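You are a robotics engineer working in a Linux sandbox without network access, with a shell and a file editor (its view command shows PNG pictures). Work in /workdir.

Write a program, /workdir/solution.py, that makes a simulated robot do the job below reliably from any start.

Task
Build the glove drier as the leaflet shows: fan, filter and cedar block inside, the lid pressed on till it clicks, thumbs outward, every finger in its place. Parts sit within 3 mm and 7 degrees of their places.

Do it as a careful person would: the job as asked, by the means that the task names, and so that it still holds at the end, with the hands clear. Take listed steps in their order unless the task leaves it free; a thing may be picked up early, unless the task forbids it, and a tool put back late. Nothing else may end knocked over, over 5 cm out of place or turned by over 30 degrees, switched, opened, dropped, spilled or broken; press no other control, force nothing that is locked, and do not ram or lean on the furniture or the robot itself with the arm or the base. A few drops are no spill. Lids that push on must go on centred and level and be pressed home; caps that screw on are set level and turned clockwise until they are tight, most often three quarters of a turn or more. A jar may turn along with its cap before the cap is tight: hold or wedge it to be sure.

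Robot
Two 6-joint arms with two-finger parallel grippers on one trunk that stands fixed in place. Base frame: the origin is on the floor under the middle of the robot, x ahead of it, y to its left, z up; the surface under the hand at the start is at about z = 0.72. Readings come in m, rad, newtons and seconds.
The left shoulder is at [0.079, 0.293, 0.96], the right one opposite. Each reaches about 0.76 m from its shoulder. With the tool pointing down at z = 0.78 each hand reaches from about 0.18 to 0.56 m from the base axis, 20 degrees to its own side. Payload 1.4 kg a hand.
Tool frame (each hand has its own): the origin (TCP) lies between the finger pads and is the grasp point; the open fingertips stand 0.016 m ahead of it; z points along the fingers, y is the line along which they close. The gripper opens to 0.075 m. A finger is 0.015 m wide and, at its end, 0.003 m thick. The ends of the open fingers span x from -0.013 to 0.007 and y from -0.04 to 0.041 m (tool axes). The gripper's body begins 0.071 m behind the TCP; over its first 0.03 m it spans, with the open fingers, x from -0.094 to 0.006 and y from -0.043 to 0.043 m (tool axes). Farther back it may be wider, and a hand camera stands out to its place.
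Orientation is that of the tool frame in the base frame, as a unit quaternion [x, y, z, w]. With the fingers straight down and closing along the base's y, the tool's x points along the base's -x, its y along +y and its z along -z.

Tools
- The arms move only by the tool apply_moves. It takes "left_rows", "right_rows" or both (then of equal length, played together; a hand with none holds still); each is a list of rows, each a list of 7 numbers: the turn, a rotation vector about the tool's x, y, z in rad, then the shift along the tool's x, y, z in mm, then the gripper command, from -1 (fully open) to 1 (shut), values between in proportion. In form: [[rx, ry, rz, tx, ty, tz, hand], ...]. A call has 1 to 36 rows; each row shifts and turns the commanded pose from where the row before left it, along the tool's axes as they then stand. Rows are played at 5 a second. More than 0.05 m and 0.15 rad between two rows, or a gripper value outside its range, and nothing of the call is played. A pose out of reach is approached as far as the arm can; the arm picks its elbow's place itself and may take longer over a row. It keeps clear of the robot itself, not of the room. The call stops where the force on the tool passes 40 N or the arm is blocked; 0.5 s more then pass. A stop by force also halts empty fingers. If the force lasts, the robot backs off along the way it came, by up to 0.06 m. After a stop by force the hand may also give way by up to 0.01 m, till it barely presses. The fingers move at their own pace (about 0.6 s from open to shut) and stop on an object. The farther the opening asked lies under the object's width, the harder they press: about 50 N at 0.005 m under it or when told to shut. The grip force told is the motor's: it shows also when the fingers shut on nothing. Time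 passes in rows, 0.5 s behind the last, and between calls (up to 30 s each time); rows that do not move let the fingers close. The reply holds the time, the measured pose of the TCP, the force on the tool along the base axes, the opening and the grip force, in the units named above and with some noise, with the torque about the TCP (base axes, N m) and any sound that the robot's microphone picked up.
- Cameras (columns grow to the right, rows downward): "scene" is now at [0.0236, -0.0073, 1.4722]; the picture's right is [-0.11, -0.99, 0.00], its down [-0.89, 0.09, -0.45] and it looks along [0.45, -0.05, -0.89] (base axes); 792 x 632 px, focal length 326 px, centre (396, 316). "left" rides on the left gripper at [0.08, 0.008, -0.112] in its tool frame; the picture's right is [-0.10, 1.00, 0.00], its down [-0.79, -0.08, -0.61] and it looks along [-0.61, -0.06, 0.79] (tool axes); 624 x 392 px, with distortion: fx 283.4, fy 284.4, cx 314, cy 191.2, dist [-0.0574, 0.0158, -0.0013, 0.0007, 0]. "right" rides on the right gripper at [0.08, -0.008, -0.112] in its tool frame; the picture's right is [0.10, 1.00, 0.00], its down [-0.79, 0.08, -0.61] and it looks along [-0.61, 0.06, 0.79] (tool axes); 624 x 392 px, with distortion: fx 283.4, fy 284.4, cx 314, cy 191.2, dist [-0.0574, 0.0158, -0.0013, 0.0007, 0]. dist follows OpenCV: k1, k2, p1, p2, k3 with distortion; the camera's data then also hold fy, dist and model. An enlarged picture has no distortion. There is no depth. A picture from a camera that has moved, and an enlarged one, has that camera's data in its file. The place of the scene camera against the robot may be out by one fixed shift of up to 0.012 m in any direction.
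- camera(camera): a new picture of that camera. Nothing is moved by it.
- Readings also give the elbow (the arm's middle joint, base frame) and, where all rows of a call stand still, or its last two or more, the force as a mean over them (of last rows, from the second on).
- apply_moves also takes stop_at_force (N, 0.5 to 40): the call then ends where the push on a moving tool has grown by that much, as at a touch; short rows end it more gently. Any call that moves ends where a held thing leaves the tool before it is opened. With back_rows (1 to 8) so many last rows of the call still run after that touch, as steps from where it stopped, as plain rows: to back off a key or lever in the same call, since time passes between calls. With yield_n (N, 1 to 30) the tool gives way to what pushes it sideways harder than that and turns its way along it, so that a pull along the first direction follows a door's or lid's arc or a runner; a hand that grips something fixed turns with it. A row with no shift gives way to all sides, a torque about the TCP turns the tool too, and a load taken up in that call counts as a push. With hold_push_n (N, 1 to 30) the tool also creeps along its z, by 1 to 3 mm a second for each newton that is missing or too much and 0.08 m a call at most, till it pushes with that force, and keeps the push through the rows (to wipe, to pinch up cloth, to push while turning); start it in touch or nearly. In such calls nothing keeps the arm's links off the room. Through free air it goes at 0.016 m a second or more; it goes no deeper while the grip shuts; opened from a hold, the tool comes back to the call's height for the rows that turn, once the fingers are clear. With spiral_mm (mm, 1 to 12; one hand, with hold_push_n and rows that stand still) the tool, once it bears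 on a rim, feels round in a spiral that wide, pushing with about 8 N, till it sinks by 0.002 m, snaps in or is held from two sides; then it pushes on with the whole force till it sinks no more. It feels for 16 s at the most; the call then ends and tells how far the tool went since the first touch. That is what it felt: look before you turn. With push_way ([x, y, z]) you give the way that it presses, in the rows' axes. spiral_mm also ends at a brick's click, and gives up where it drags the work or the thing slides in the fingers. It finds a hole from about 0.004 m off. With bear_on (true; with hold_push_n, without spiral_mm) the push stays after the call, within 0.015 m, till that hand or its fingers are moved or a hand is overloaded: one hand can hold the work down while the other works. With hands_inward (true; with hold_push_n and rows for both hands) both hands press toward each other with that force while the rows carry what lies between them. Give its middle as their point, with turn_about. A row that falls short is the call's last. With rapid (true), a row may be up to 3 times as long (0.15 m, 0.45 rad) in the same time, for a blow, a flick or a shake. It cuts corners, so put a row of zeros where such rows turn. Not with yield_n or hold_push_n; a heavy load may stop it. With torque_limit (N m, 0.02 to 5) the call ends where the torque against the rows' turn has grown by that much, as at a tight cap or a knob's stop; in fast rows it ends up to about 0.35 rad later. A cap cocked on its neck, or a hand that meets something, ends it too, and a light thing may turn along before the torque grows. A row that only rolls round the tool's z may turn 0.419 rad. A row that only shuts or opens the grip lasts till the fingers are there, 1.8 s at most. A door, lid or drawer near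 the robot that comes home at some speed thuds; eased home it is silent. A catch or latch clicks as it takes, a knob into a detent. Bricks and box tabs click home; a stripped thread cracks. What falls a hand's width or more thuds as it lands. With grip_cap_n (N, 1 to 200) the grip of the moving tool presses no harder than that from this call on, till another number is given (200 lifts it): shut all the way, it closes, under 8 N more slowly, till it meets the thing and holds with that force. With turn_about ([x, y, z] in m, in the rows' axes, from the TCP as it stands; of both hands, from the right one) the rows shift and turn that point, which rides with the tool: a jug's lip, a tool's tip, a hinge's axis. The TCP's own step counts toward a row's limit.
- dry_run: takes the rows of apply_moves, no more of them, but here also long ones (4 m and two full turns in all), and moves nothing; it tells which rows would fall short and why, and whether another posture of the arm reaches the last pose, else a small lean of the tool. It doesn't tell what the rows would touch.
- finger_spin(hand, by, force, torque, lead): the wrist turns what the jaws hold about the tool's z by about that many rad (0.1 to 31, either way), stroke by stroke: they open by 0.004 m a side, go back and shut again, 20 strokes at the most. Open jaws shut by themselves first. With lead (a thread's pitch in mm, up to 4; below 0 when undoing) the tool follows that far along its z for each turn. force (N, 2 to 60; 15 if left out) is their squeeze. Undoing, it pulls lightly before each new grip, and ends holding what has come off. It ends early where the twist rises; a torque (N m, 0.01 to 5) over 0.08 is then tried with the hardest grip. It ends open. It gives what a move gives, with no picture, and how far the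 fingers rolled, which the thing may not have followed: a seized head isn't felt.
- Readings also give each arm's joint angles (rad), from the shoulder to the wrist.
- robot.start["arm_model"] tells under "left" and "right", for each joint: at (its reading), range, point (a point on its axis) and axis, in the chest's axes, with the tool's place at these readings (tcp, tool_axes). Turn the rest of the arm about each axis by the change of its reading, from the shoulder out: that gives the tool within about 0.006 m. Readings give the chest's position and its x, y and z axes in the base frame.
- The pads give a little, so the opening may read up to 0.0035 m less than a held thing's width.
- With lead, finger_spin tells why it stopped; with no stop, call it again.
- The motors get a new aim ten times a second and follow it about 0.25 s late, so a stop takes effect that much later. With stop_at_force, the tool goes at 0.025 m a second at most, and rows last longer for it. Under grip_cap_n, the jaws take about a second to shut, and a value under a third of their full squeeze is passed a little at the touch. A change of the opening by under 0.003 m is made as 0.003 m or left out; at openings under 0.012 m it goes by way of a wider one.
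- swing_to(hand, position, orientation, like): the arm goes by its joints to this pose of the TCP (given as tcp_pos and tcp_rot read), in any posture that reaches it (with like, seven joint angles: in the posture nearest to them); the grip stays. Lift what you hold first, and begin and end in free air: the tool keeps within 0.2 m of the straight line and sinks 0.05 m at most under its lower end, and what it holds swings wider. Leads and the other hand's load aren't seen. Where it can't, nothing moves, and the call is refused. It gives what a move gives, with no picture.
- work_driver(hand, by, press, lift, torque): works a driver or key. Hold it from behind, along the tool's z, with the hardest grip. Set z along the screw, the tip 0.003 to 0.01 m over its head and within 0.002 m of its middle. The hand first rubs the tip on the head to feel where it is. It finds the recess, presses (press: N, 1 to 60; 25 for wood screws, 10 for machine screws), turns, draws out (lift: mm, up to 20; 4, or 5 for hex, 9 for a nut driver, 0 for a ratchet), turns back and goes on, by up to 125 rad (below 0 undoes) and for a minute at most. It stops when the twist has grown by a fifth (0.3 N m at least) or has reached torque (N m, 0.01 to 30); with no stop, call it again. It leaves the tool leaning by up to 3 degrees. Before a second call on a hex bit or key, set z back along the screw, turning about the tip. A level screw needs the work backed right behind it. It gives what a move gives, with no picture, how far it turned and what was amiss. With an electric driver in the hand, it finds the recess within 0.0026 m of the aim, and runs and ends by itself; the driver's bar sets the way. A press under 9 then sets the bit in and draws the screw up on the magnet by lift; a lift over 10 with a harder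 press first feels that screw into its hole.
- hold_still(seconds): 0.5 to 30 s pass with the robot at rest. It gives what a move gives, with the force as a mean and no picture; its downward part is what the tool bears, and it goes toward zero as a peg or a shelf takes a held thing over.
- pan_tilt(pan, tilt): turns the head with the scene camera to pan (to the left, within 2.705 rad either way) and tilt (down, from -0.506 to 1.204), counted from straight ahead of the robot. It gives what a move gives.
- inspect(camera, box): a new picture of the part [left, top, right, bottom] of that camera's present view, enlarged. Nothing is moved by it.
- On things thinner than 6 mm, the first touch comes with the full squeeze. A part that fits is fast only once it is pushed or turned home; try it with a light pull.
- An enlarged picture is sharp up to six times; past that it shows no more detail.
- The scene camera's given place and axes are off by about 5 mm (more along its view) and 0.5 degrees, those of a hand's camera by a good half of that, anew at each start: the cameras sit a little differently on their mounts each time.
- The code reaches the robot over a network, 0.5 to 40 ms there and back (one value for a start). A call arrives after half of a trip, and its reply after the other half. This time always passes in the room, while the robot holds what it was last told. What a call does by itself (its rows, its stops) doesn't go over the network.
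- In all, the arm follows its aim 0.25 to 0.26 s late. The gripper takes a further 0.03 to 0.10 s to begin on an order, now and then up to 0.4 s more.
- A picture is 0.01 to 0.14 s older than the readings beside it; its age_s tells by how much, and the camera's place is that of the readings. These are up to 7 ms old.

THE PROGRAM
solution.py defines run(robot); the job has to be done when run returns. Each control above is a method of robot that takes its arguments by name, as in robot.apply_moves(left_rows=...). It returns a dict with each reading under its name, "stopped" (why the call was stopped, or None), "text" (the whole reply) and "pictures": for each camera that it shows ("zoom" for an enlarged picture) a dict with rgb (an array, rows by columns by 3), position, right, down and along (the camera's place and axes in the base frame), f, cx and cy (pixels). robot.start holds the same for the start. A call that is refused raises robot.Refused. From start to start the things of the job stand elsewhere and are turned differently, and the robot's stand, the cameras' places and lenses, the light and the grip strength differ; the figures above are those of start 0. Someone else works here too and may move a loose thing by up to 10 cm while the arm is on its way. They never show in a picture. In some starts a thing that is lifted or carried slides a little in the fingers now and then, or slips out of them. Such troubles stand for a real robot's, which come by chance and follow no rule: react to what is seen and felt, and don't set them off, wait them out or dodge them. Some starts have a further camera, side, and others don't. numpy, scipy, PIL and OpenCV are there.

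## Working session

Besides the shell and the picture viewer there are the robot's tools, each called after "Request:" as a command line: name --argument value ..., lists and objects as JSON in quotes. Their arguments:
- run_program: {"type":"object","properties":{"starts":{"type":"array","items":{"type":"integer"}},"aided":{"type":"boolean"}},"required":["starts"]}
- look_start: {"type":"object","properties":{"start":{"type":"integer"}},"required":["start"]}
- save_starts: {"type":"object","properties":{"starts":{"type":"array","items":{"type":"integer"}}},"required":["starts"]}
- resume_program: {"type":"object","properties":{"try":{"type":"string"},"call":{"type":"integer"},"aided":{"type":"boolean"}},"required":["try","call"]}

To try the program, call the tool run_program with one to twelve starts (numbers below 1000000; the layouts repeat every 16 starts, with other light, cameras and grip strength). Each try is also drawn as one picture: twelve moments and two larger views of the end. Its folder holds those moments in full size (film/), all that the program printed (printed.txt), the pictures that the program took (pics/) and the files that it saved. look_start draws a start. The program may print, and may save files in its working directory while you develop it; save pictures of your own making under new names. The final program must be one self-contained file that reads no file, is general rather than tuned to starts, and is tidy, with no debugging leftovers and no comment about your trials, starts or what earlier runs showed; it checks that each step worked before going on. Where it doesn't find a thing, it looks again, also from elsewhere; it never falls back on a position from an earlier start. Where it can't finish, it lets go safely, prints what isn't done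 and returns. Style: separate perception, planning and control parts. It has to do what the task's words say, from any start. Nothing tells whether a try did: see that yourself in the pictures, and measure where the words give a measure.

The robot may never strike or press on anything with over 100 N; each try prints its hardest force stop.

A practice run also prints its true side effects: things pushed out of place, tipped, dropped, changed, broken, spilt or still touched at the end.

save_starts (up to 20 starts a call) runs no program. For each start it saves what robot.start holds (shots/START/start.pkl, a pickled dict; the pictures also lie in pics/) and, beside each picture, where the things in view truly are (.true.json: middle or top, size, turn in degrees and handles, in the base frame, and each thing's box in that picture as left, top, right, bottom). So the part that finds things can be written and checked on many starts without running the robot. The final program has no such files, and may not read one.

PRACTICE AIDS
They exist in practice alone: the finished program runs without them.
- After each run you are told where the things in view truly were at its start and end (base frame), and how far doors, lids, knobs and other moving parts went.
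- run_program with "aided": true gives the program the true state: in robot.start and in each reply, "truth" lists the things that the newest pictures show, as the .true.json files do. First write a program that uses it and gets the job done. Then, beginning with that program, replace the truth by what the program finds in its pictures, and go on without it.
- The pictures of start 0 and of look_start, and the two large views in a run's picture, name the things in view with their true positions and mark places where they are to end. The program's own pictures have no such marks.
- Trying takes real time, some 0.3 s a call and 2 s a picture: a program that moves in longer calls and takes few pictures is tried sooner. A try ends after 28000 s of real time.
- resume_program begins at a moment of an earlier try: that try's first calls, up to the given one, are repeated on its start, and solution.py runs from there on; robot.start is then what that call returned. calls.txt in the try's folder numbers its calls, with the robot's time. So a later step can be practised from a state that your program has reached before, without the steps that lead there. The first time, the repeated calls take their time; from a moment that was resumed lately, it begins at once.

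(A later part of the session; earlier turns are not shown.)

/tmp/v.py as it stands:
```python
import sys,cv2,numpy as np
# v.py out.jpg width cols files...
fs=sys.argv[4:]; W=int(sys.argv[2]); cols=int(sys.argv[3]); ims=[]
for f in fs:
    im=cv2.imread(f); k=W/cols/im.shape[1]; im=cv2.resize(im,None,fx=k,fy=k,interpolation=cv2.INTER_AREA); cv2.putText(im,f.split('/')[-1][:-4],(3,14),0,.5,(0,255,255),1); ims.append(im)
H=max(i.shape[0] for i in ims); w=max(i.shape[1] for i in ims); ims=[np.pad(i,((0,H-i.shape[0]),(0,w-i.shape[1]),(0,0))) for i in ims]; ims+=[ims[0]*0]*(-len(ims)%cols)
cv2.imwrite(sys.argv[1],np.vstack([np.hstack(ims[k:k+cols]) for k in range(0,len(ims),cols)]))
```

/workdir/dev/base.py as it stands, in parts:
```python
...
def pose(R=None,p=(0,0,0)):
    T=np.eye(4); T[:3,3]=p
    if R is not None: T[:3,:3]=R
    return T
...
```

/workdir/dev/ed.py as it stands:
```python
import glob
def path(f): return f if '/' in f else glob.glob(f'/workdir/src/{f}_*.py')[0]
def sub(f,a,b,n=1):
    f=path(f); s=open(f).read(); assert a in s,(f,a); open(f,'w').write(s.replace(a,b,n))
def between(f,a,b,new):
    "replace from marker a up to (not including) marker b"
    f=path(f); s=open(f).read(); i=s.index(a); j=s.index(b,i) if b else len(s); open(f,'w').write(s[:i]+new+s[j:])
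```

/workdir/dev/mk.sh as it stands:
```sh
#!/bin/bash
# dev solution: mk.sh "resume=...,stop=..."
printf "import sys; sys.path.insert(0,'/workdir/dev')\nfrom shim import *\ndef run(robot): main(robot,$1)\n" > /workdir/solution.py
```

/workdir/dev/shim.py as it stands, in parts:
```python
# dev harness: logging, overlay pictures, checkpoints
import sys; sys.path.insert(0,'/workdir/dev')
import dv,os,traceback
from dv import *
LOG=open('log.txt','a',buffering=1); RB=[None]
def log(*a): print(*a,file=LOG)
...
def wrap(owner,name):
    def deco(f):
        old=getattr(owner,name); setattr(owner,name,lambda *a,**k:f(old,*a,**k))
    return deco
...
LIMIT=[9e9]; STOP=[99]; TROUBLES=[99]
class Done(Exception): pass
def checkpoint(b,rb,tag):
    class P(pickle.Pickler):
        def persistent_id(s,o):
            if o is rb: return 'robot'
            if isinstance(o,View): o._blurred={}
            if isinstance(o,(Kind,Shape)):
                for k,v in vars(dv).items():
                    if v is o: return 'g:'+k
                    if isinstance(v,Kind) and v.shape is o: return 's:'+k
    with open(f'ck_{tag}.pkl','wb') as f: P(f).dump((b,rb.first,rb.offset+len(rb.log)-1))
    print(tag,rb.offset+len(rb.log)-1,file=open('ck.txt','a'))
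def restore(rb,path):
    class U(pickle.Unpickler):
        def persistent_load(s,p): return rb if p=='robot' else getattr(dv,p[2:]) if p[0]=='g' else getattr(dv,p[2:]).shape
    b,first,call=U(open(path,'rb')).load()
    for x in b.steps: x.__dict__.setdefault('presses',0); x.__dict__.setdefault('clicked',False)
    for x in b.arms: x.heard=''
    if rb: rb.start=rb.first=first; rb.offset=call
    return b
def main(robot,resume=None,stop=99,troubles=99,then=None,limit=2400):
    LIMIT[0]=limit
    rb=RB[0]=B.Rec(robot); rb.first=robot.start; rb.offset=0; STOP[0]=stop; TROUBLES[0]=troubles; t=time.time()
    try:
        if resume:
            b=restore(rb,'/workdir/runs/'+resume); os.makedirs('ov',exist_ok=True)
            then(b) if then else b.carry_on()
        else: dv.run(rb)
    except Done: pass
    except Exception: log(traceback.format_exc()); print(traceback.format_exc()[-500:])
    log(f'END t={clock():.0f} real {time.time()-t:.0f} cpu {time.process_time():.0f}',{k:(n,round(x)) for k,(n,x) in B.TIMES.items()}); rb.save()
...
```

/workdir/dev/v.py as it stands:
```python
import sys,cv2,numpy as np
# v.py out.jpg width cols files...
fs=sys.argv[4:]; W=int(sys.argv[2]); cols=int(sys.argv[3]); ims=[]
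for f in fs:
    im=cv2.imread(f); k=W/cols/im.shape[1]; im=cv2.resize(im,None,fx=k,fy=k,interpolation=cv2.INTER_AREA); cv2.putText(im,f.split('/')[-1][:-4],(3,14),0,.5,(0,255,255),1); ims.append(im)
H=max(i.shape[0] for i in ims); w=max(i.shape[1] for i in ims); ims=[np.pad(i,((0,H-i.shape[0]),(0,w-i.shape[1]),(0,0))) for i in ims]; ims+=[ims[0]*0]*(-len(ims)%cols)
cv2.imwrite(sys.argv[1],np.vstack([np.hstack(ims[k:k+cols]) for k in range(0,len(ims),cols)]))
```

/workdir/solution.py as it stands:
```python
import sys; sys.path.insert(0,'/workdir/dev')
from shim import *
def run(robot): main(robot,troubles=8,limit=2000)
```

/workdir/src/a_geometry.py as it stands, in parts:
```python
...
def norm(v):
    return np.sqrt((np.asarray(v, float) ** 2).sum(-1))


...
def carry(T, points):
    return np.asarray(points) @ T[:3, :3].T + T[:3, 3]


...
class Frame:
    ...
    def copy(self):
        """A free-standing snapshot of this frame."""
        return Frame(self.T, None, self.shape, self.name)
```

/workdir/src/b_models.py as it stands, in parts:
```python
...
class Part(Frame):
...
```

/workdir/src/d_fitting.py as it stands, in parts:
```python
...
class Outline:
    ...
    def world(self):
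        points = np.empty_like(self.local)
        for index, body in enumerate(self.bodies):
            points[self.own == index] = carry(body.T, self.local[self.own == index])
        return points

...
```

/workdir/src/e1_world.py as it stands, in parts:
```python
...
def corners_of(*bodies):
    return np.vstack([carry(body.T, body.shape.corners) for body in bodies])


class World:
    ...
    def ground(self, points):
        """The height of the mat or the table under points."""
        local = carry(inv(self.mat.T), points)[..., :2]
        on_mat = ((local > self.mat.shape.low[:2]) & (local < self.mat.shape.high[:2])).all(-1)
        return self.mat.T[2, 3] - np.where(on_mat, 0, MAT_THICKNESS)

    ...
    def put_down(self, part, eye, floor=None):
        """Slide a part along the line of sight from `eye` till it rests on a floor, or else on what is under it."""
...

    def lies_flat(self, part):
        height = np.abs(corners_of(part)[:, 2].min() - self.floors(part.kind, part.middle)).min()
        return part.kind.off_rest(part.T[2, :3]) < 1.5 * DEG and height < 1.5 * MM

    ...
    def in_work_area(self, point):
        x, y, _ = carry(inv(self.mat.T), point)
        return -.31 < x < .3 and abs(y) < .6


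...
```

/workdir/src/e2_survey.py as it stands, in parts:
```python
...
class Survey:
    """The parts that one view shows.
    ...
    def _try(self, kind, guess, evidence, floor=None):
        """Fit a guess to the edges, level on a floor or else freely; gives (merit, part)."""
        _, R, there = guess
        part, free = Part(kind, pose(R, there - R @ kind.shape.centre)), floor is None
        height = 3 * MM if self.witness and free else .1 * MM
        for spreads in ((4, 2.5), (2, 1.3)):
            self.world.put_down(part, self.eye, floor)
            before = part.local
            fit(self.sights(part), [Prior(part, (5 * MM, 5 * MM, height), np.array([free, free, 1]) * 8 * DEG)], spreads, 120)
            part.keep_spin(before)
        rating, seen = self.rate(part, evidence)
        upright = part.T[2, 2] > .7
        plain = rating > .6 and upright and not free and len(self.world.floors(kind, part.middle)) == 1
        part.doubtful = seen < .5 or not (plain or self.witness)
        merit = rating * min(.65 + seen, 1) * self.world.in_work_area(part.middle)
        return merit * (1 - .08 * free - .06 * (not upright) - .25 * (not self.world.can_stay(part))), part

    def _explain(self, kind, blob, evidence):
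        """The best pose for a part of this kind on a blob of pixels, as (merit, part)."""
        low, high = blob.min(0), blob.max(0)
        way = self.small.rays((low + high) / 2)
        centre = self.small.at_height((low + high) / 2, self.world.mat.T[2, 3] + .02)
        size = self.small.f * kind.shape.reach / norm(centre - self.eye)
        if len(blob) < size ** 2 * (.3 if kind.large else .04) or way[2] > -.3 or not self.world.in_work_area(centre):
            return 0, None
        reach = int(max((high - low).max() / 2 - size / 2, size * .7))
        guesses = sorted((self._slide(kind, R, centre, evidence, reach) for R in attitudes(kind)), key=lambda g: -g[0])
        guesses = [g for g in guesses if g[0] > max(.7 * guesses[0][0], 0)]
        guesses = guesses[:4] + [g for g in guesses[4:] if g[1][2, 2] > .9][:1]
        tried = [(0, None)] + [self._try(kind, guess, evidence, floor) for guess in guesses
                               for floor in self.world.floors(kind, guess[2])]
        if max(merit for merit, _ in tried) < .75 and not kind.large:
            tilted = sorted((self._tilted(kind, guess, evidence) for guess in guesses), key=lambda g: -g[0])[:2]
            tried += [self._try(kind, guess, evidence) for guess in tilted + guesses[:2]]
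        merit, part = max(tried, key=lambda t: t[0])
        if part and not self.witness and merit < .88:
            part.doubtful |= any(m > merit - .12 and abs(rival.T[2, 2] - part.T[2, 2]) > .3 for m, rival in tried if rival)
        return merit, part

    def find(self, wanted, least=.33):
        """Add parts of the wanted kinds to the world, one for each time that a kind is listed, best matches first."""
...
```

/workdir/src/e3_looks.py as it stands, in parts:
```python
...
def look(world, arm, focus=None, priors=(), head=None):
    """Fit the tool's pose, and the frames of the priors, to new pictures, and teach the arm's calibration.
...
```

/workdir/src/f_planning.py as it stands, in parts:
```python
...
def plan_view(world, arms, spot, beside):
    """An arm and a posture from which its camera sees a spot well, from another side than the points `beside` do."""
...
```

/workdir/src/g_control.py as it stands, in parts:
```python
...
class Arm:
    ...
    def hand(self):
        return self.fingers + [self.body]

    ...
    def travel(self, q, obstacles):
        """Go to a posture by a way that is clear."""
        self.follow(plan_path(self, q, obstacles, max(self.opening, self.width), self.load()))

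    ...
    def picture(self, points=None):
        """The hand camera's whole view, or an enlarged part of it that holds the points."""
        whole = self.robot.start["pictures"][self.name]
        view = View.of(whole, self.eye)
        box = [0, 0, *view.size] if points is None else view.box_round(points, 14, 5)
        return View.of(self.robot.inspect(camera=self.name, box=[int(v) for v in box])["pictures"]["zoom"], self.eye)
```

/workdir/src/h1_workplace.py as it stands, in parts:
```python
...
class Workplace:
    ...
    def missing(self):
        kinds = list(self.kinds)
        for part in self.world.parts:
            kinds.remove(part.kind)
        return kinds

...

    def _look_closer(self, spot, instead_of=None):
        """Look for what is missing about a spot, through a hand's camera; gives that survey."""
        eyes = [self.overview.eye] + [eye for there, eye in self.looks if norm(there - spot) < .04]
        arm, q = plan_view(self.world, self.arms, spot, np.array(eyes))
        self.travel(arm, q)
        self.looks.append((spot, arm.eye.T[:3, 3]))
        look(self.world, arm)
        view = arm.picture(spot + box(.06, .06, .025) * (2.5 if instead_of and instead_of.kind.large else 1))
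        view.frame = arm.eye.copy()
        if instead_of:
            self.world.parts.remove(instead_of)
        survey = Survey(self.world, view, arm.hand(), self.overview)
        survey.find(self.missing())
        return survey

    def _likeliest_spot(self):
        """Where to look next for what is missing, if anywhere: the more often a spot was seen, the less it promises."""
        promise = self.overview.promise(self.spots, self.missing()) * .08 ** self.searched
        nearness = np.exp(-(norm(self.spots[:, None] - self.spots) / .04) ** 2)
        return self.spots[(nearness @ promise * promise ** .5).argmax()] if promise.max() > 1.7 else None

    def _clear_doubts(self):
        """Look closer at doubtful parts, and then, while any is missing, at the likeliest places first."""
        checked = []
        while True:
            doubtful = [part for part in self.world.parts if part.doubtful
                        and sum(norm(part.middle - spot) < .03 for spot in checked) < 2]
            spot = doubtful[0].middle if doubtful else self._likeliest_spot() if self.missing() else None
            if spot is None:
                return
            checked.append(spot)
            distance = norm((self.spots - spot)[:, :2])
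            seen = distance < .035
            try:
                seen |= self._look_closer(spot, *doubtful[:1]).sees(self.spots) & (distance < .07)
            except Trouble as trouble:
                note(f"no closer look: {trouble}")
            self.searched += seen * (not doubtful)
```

```bash
cd /workdir; ls runs/027_start[134]/ov/*c.jpg; python dev/v.py /tmp/a.jpg 1560 3 runs/027_start1/ov/009c.jpg runs/027_start3/ov/{009c,010c,013c}.jpg runs/027_start2/ov/010c.jpg runs/027_start4/ov/011c.jpg; sed -n '/== filter/,/== fan/p' runs/027_start2/log.txt | cut -c1-140
```

```text
runs/027_start1/ov/009c.jpg
runs/027_start1/ov/010c.jpg
runs/027_start3/ov/009c.jpg
runs/027_start3/ov/010c.jpg
runs/027_start3/ov/011c.jpg
runs/027_start3/ov/012c.jpg
runs/027_start3/ov/013c.jpg
runs/027_start4/ov/009c.jpg
runs/027_start4/ov/010c.jpg
runs/027_start4/ov/011c.jpg
== filter t=134 filter@[363.1 -258.8 744.0] right z[0.1 0.0 -1.0] y[0.0 1.0 0.0]  cpu 0
   [18] tool 0.2/0.2 ag 0.91 0.90/320 d 0.2/0.2  e-t[0.3 0.3 -0.0] y-4.0 t0
   [19] tool 0.8/0.2 ag 0.87 0.87/320 d 0.3/0.2  e-t[0.2 0.4 0.2] y-4.0 t0
   [20] tool 1.5/0.3 ag 0.79 0.67/298 d 1.7/0.7  e-t[-0.5 0.3 -0.9] y-4.0 t0
   [21] tool 0.6/0.2 ag 0.87 0.86/288 d 1.5/0.4 p[0.3 1.8 50.4] r[-0.3 0.3 0.3] e-t[1.3 0.3 -1.7] y90.0 t1
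   [22] tool 1.1/0.2 ag 0.91 0.78/294 d 1.2/0.3 p[2.8 0.2 45.5] r[0.6 -0.6 21.8] e-t[0.2 0.4 -0.7] y111.0 t1
   [23] tool 0.9/0.1 ag 0.86 0.80/274 d 0.5/0.8 p[0.8 1.9 33.0] r[-0.1 -0.9 -0.1] e-t[1.4 0.4 -0.2] y90.0 t0
   [24] tool 0.3/0.1 ag 0.86 0.84/268 d 0.2/0.2 p[0.8 -0.1 27.6] r[-0.5 -0.6 -1.0] e-t[1.4 0.6 0.3] y89.0 t0
   [25] tool 0.0/0.0 ag 0.85 0.81/280 d 0.3/0.2 p[1.0 -0.1 27.4] r[-0.6 -0.9 -1.0] e-t[1.6 0.7 0.1] y89.0 t0
   [26] tool 0.3/0.1 ag 0.85 0.81/282 d 0.5/0.1 p[0.9 -0.2 27.4] r[-0.7 -0.9 -0.7] e-t[1.3 0.8 0.2] y89.0 t0
   [27] tool 0.3/0.0 ag 0.86 0.81/284 d 0.3/0.1 p[0.7 -0.3 26.2] r[-0.7 -0.8 -0.6] e-t[1.2 0.7 -0.1] y90.0 t0
   [28] tool 0.4/0.1 ag 0.86 0.83/270 d 0.6/0.7 p[0.2 -0.2 25.1] r[-0.8 -0.1 -0.4] e-t[0.9 0.7 -0.3] y90.0 t1
   [29] tool 0.5/0.2 ag 0.89 0.86/304 d 2.6/0.3 p[-0.3 -0.5 47.7] r[-1.0 0.3 -0.2] e-t[0.5 0.6 -2.7] y89.0 t1
   [30] tool 0.1/0.2 ag 0.91 0.80/298 d 1.9/0.3 p[2.0 1.0 47.3] r[0.4 -0.5 21.9] e-t[0.6 0.4 -1.1] y111.0 t0
   [31] tool 0.9/0.2 ag 0.85 0.81/270 d 0.9/0.9 p[-0.4 1.9 29.1] r[-0.6 0.5 0.3] e-t[0.4 0.7 -1.2] y90.0 t0
   [32] tool 0.6/0.2 ag 0.86 0.83/264 d 0.5/0.5 p[0.1 -0.6 26.8] r[-0.5 -0.5 -0.7] e-t[0.6 0.2 -0.6] y89.0 t1
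   [33] tool 0.3/0.1 ag 0.86 0.84/260 d 0.4/0.4 p[0.3 -0.3 26.1] r[-0.4 -0.9 -0.4] e-t[0.7 0.5 -0.2] y89.0 t1
   [34] tool 0.3/0.0 ag 0.85 0.81/276 d 0.5/0.4 p[0.4 -0.3 25.1] r[-0.4 -1.3 -0.5] e-t[0.7 0.6 0.7] y89.0 t1
   [35] tool 0.3/0.1 ag 0.86 0.86/258 d 0.2/0.3 p[0.3 -0.3 23.4] r[-0.4 -1.0 -0.4] e-t[0.6 0.6 -0.0] y89.0 t1
   push 5 p[-0.1 0.9 0.7] r[-0.4 -0.3 0.1] -> p[0.1 0.7 0.6] r[-0.4 -0.3 0.2] [-5.4, -1.3, 6.1]  
   [36] tool 0.3/0.1 ag 0.82 0.68/320 d 3.2/1.0  e-t[-2.0 1.1 1.7] y90.0 t0
   [37] tool 0.5/0.0 ag 0.83 0.71/320 d 0.2/0.3  e-t[-2.1 1.1 1.7] y90.0 t0
   seated [2.8 2.1 0.8]
!! t=247 filter: the filter doesn't sit right
== filter t=254 filter@[416.9 -128.9 753.7] right z[0.0 0.0 -1.0] y[0.0 1.0 0.0]  cpu 0
   [38] tool 0.5/0.0 ag 0.88 0.81/320 d 1.8/0.3  e-t[-0.7 0.9 0.6] y90.0 t0
   [39] tool 1.2/0.2 ag 0.87 0.74/320 d 0.2/0.1  e-t[-0.8 0.8 0.6] y90.0 t0
   push 10  ->  [-5.9, -2.6, 10.7]  
   [40] tool 1.2/0.3 ag 0.85 0.65/320 d 1.4/1.0  e-t[-1.9 0.7 1.5] y90.0 t0
   [41] tool 0.3/0.0 ag 0.88 0.80/320 d 0.3/0.7  e-t[-1.7 0.7 1.3] y90.0 t0
   seated [1.0 1.8 1.4]
== fan t=279 fan@[212.0 258.6 741.0] left z[-0.5 0.0 -0.9] y[0.0 1.0 0.0] STOP[400.0 330.0 729.0][0.0 0.0 1.0] cpu 8
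```

View /tmp/a.jpg

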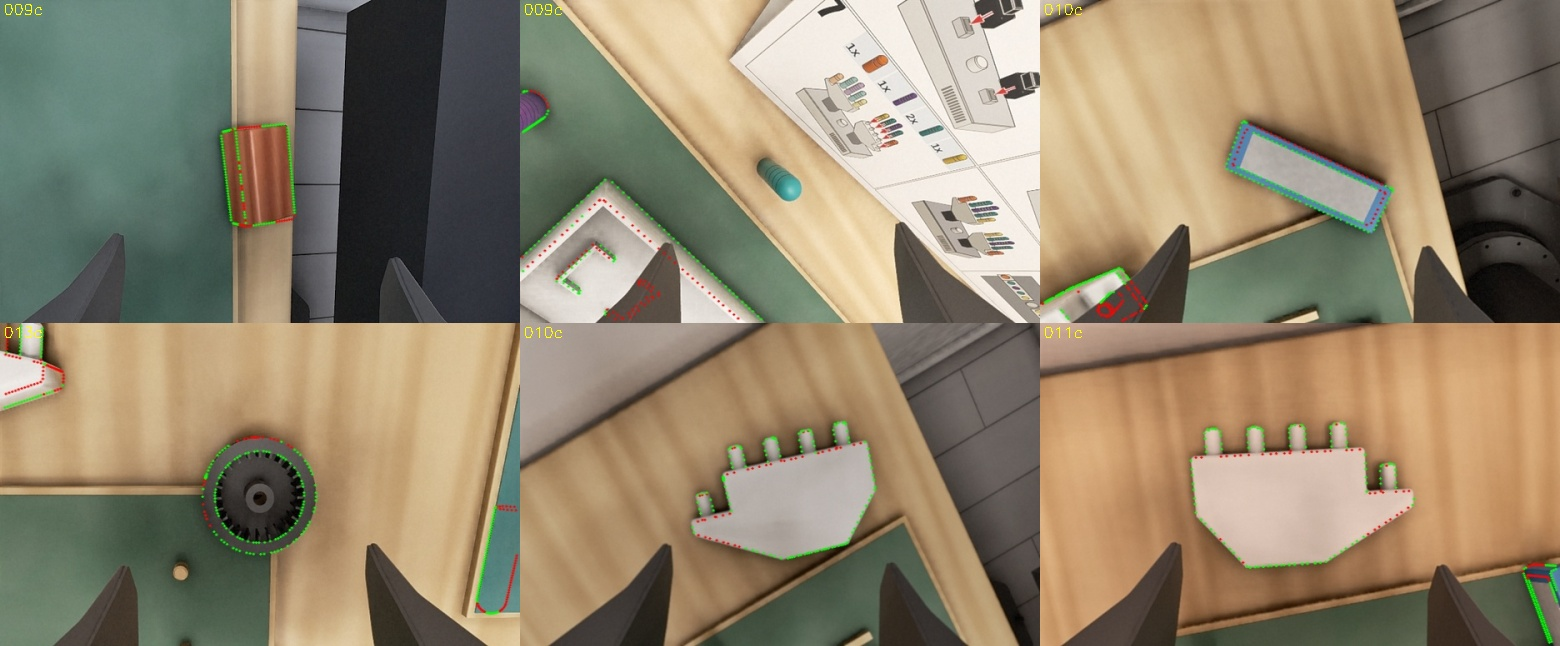

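```bash
cd /workdir; python - <<'E'
import sys; sys.path.insert(0,'/workdir/dev')
from ed import *
sub('e1','''    def lies_flat(self, part):''','''    def let_tip(self, part):
        """Turn a part about its middle as its weight would, where it lies over the mat's edge."""
        middle = part.middle
        skin = carry(part.T, part.shape.skin(2 * MM)) - middle

        def height(R):
            points = skin @ R.T
            return (self.ground(points + middle) - points[:, 2]).max()

        best = np.eye(3)
        for step in np.array([12, 8, 8, 4, 4, 4, 2, 2, 1]) * DEG:
            turns = [rot(rot(Z * bearing) @ X * step) @ best for bearing in np.arange(0, 360, 22.5) * DEG]
            best = min([best] + turns, key=lambda R: round(height(R) / (.1 * MM)))
        part.T = pose(best @ part.T[:3, :3], np.r_[middle[:2], height(best)] + best @ (part.T[:3, 3] - middle))

    def lies_flat(self, part):''')
sub('e1','return -.31 < x < .3 and abs(y) < .6','return -.31 < x < .24 and abs(y) < .6')
sub('e2','''    def _explain(self''','''    def _tipped(self, part):
        """A guess at how a part lies if it has tipped over the mat's edge."""
        part = Part(part.kind, part.T)
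        for _ in range(2):
            self.world.let_tip(part)
            self.world.put_down(part, self.eye)
        return 0, part.T[:3, :3], part.middle

    def _explain(self''')
sub('e2','''        if max(merit for merit, _ in tried) < .75 and not kind.large:
''','''        astride = [part for _, part in sorted(tried[1:], key=lambda t: -t[0]) if np.ptp(self.world.ground(corners_of(part)))]
        if max(merit for merit, _ in tried) < .88 and not kind.large:
            tried += [self._try(kind, self._tipped(part), evidence) for part in astride[:4]]
        if max(merit for merit, _ in tried) < .75 and not kind.large:
''')
sub('e2','part.doubtful = seen < .5 or not (plain or self.witness)','part.doubtful = seen < .5 or not (plain or self.witness and rating > .68)')
between('h1','    def _look_closer','    def _likeliest','''    def _look_closer(self, spot, instead_of=None):
        """Look for what is missing about a spot, through a hand's camera and from a new side; gives that survey."""
        earlier = [self.overview] + [survey for there, survey in self.looks if norm(there - spot) < .04]
        arm, q = plan_view(self.world, self.arms, spot, np.array([survey.eye for survey in earlier]))
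        self.travel(arm, q)
        look(self.world, arm)
        view = arm.picture(spot + box(.06, .06, .025) * (2.5 if instead_of and instead_of.kind.large else 1))
        view.frame = arm.eye.copy()
        if instead_of:
            self.world.parts.remove(instead_of)
        survey = Survey(self.world, view, arm.hand(), earlier[-1])
        self.looks.append((spot, survey))
        survey.find(self.missing())
        return survey

''')
sub('h1','''        checked = []
''','''        checked, self.looks = [], []
''')
S='/workdir/dev/shim.py'
sub(S,'''def checkpoint(b,rb,tag):
''','''@wrap(Survey,'find')
def _(old,s,wanted,*a):
    if s.witness and KEEP[0]: os.makedirs('ov',exist_ok=True); dump((s,list(wanted)),RB[0],f'ov/{N[0]:03d}c.pkl')
    return old(s,wanted,*a)
KEEP=[0]
def checkpoint(b,rb,tag):
    dump((b,rb.first,rb.offset+len(rb.log)-1),rb,f'ck_{tag}.pkl')
    print(tag,rb.offset+len(rb.log)-1,file=open('ck.txt','a'))
def dump(x,rb,name):
''')
between(S,"    with open(f'ck_{tag}.pkl'","    for x in b.steps",'''    with open(name,'wb') as f: P(f).dump(x)
def load(path,rb=None):
    class U(pickle.Unpickler):
        def persistent_load(s,p): return rb if p=='robot' else getattr(dv,p[2:]) if p[0]=='g' else getattr(dv,p[2:]).shape
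    return U(open(path,'rb')).load()
def restore(rb,path):
    b,first,call=load(path,rb)
''')
sub(S,"then=None,limit=2400):\n    LIMIT[0]=limit","then=None,limit=2400,keep=0):\n    LIMIT[0]=limit; KEEP[0]=keep")
sub(S,"LOG=open('log.txt','a',buffering=1)","LOG=open('log.txt','a',buffering=1) if '/runs/' in os.getcwd() else sys.stdout")
E
python dev/s1.py 0 17 21 23 25 26; dev/mk.sh "stop=0,limit=500,keep=1"; df -h /workdir | tail -1; du -sh runs
```

```text
0 mat err [ 0.4 -5.6  0. ] 0.14 cam [-0.  2.  7. -9. -2.  2.] t 0.9 11.9 missing []
   cedar block 0.85 ? [ 0.263 -0.444  0.741] (np.float64(0.1), 0, 0, 0)
   medium finger 1.0 ? [0.576 0.123 0.761] (np.float64(0.8), 0, 0, 0)
   filter 0.66 ? [ 0.408 -0.456  0.743] (np.float64(0.5), 0, 9, 9)
   wrist tube 0.65 ? [0.245 0.248 0.761] (np.float64(4.1), -1, 7, 0)
17 mat err [-2.8 -1.4  0. ] 0.0 cam [ 6. -4. 11.  2. -8. -3.] t 0.8 10.3 missing []
   cedar block 0.76 ? [ 0.179 -0.365  0.739] (np.float64(1.4), 0, 23, 24)
21 mat err [ 0.3  1.  -0. ] -0.04 cam [10.  8. -6.  5. -4.  4.] t 0.8 9.6 missing []
   cedar block 0.64 ? [ 0.182 -0.261  0.738] (np.float64(0.4), 0, 22, 24)
23 mat err [-10.3  -5.9  -0. ] -0.05 cam [-0. -0. -0.  0. -1.  0.] t 0.9 13.2 missing []
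   thumb 0.4 ? [0.202 0.285 0.729] (np.float64(0.1), 0, 90, 90)
   little finger 0.8 SURE [0.583 0.024 0.745] (np.float64(5.0), 0, 0, 0)
   medium finger 0.91 ? [ 0.598 -0.014  0.728] (np.float64(9.3), 0, 90, 76)
   medium finger 0.53 ? [0.378 0.467 0.728] (np.float64(0.6), 0, 90, 90)
   palm 0.79 ? [ 0.412 -0.444  0.768] (np.float64(0.8), 0, 0, 0)
25 mat err [ 0.2  0.8 -0. ] 0.01 cam [ 6. 10. -3.  8. 11.  6.] t 0.9 9.5 missing []
   thumb 0.91 ? [ 0.525 -0.295  0.753] None
   little finger 0.57 ? [0.548 0.246 0.734] (np.float64(10.8), 0, 74, 90)
   medium finger 0.99 ? [0.524 0.124 0.761] (np.float64(0.4), 0, 0, 0)
   medium finger 0.68 ? [ 0.548 -0.06   0.753] (np.float64(2.4), 0, 5, 0)
26 mat err [-0.5  0.  -0. ] 0.02 cam [-1.  7.  8.  3. -5. -1.] t 0.7 8.8 missing []
   cedar block 0.86 ? [ 0.365 -0.496  0.739] (np.float64(0.9), -2, 16, 17)
   thumb 0.69 ? [ 0.555 -0.372  0.729] None
   little finger 0.73 ? [0.547 0.235 0.734] (np.float64(10.6), 0, 76, 90)
   palm 0.71 ? [0.505 0.446 0.734] (np.float64(1.2), 0, 90, 90)
   wrist tube 0.92 ? [0.194 0.28  0.758] (np.float64(0.2), 0, 0, 0)
/dev/vda        252G  4.2G   77G   6% /
2.3G	runs
```

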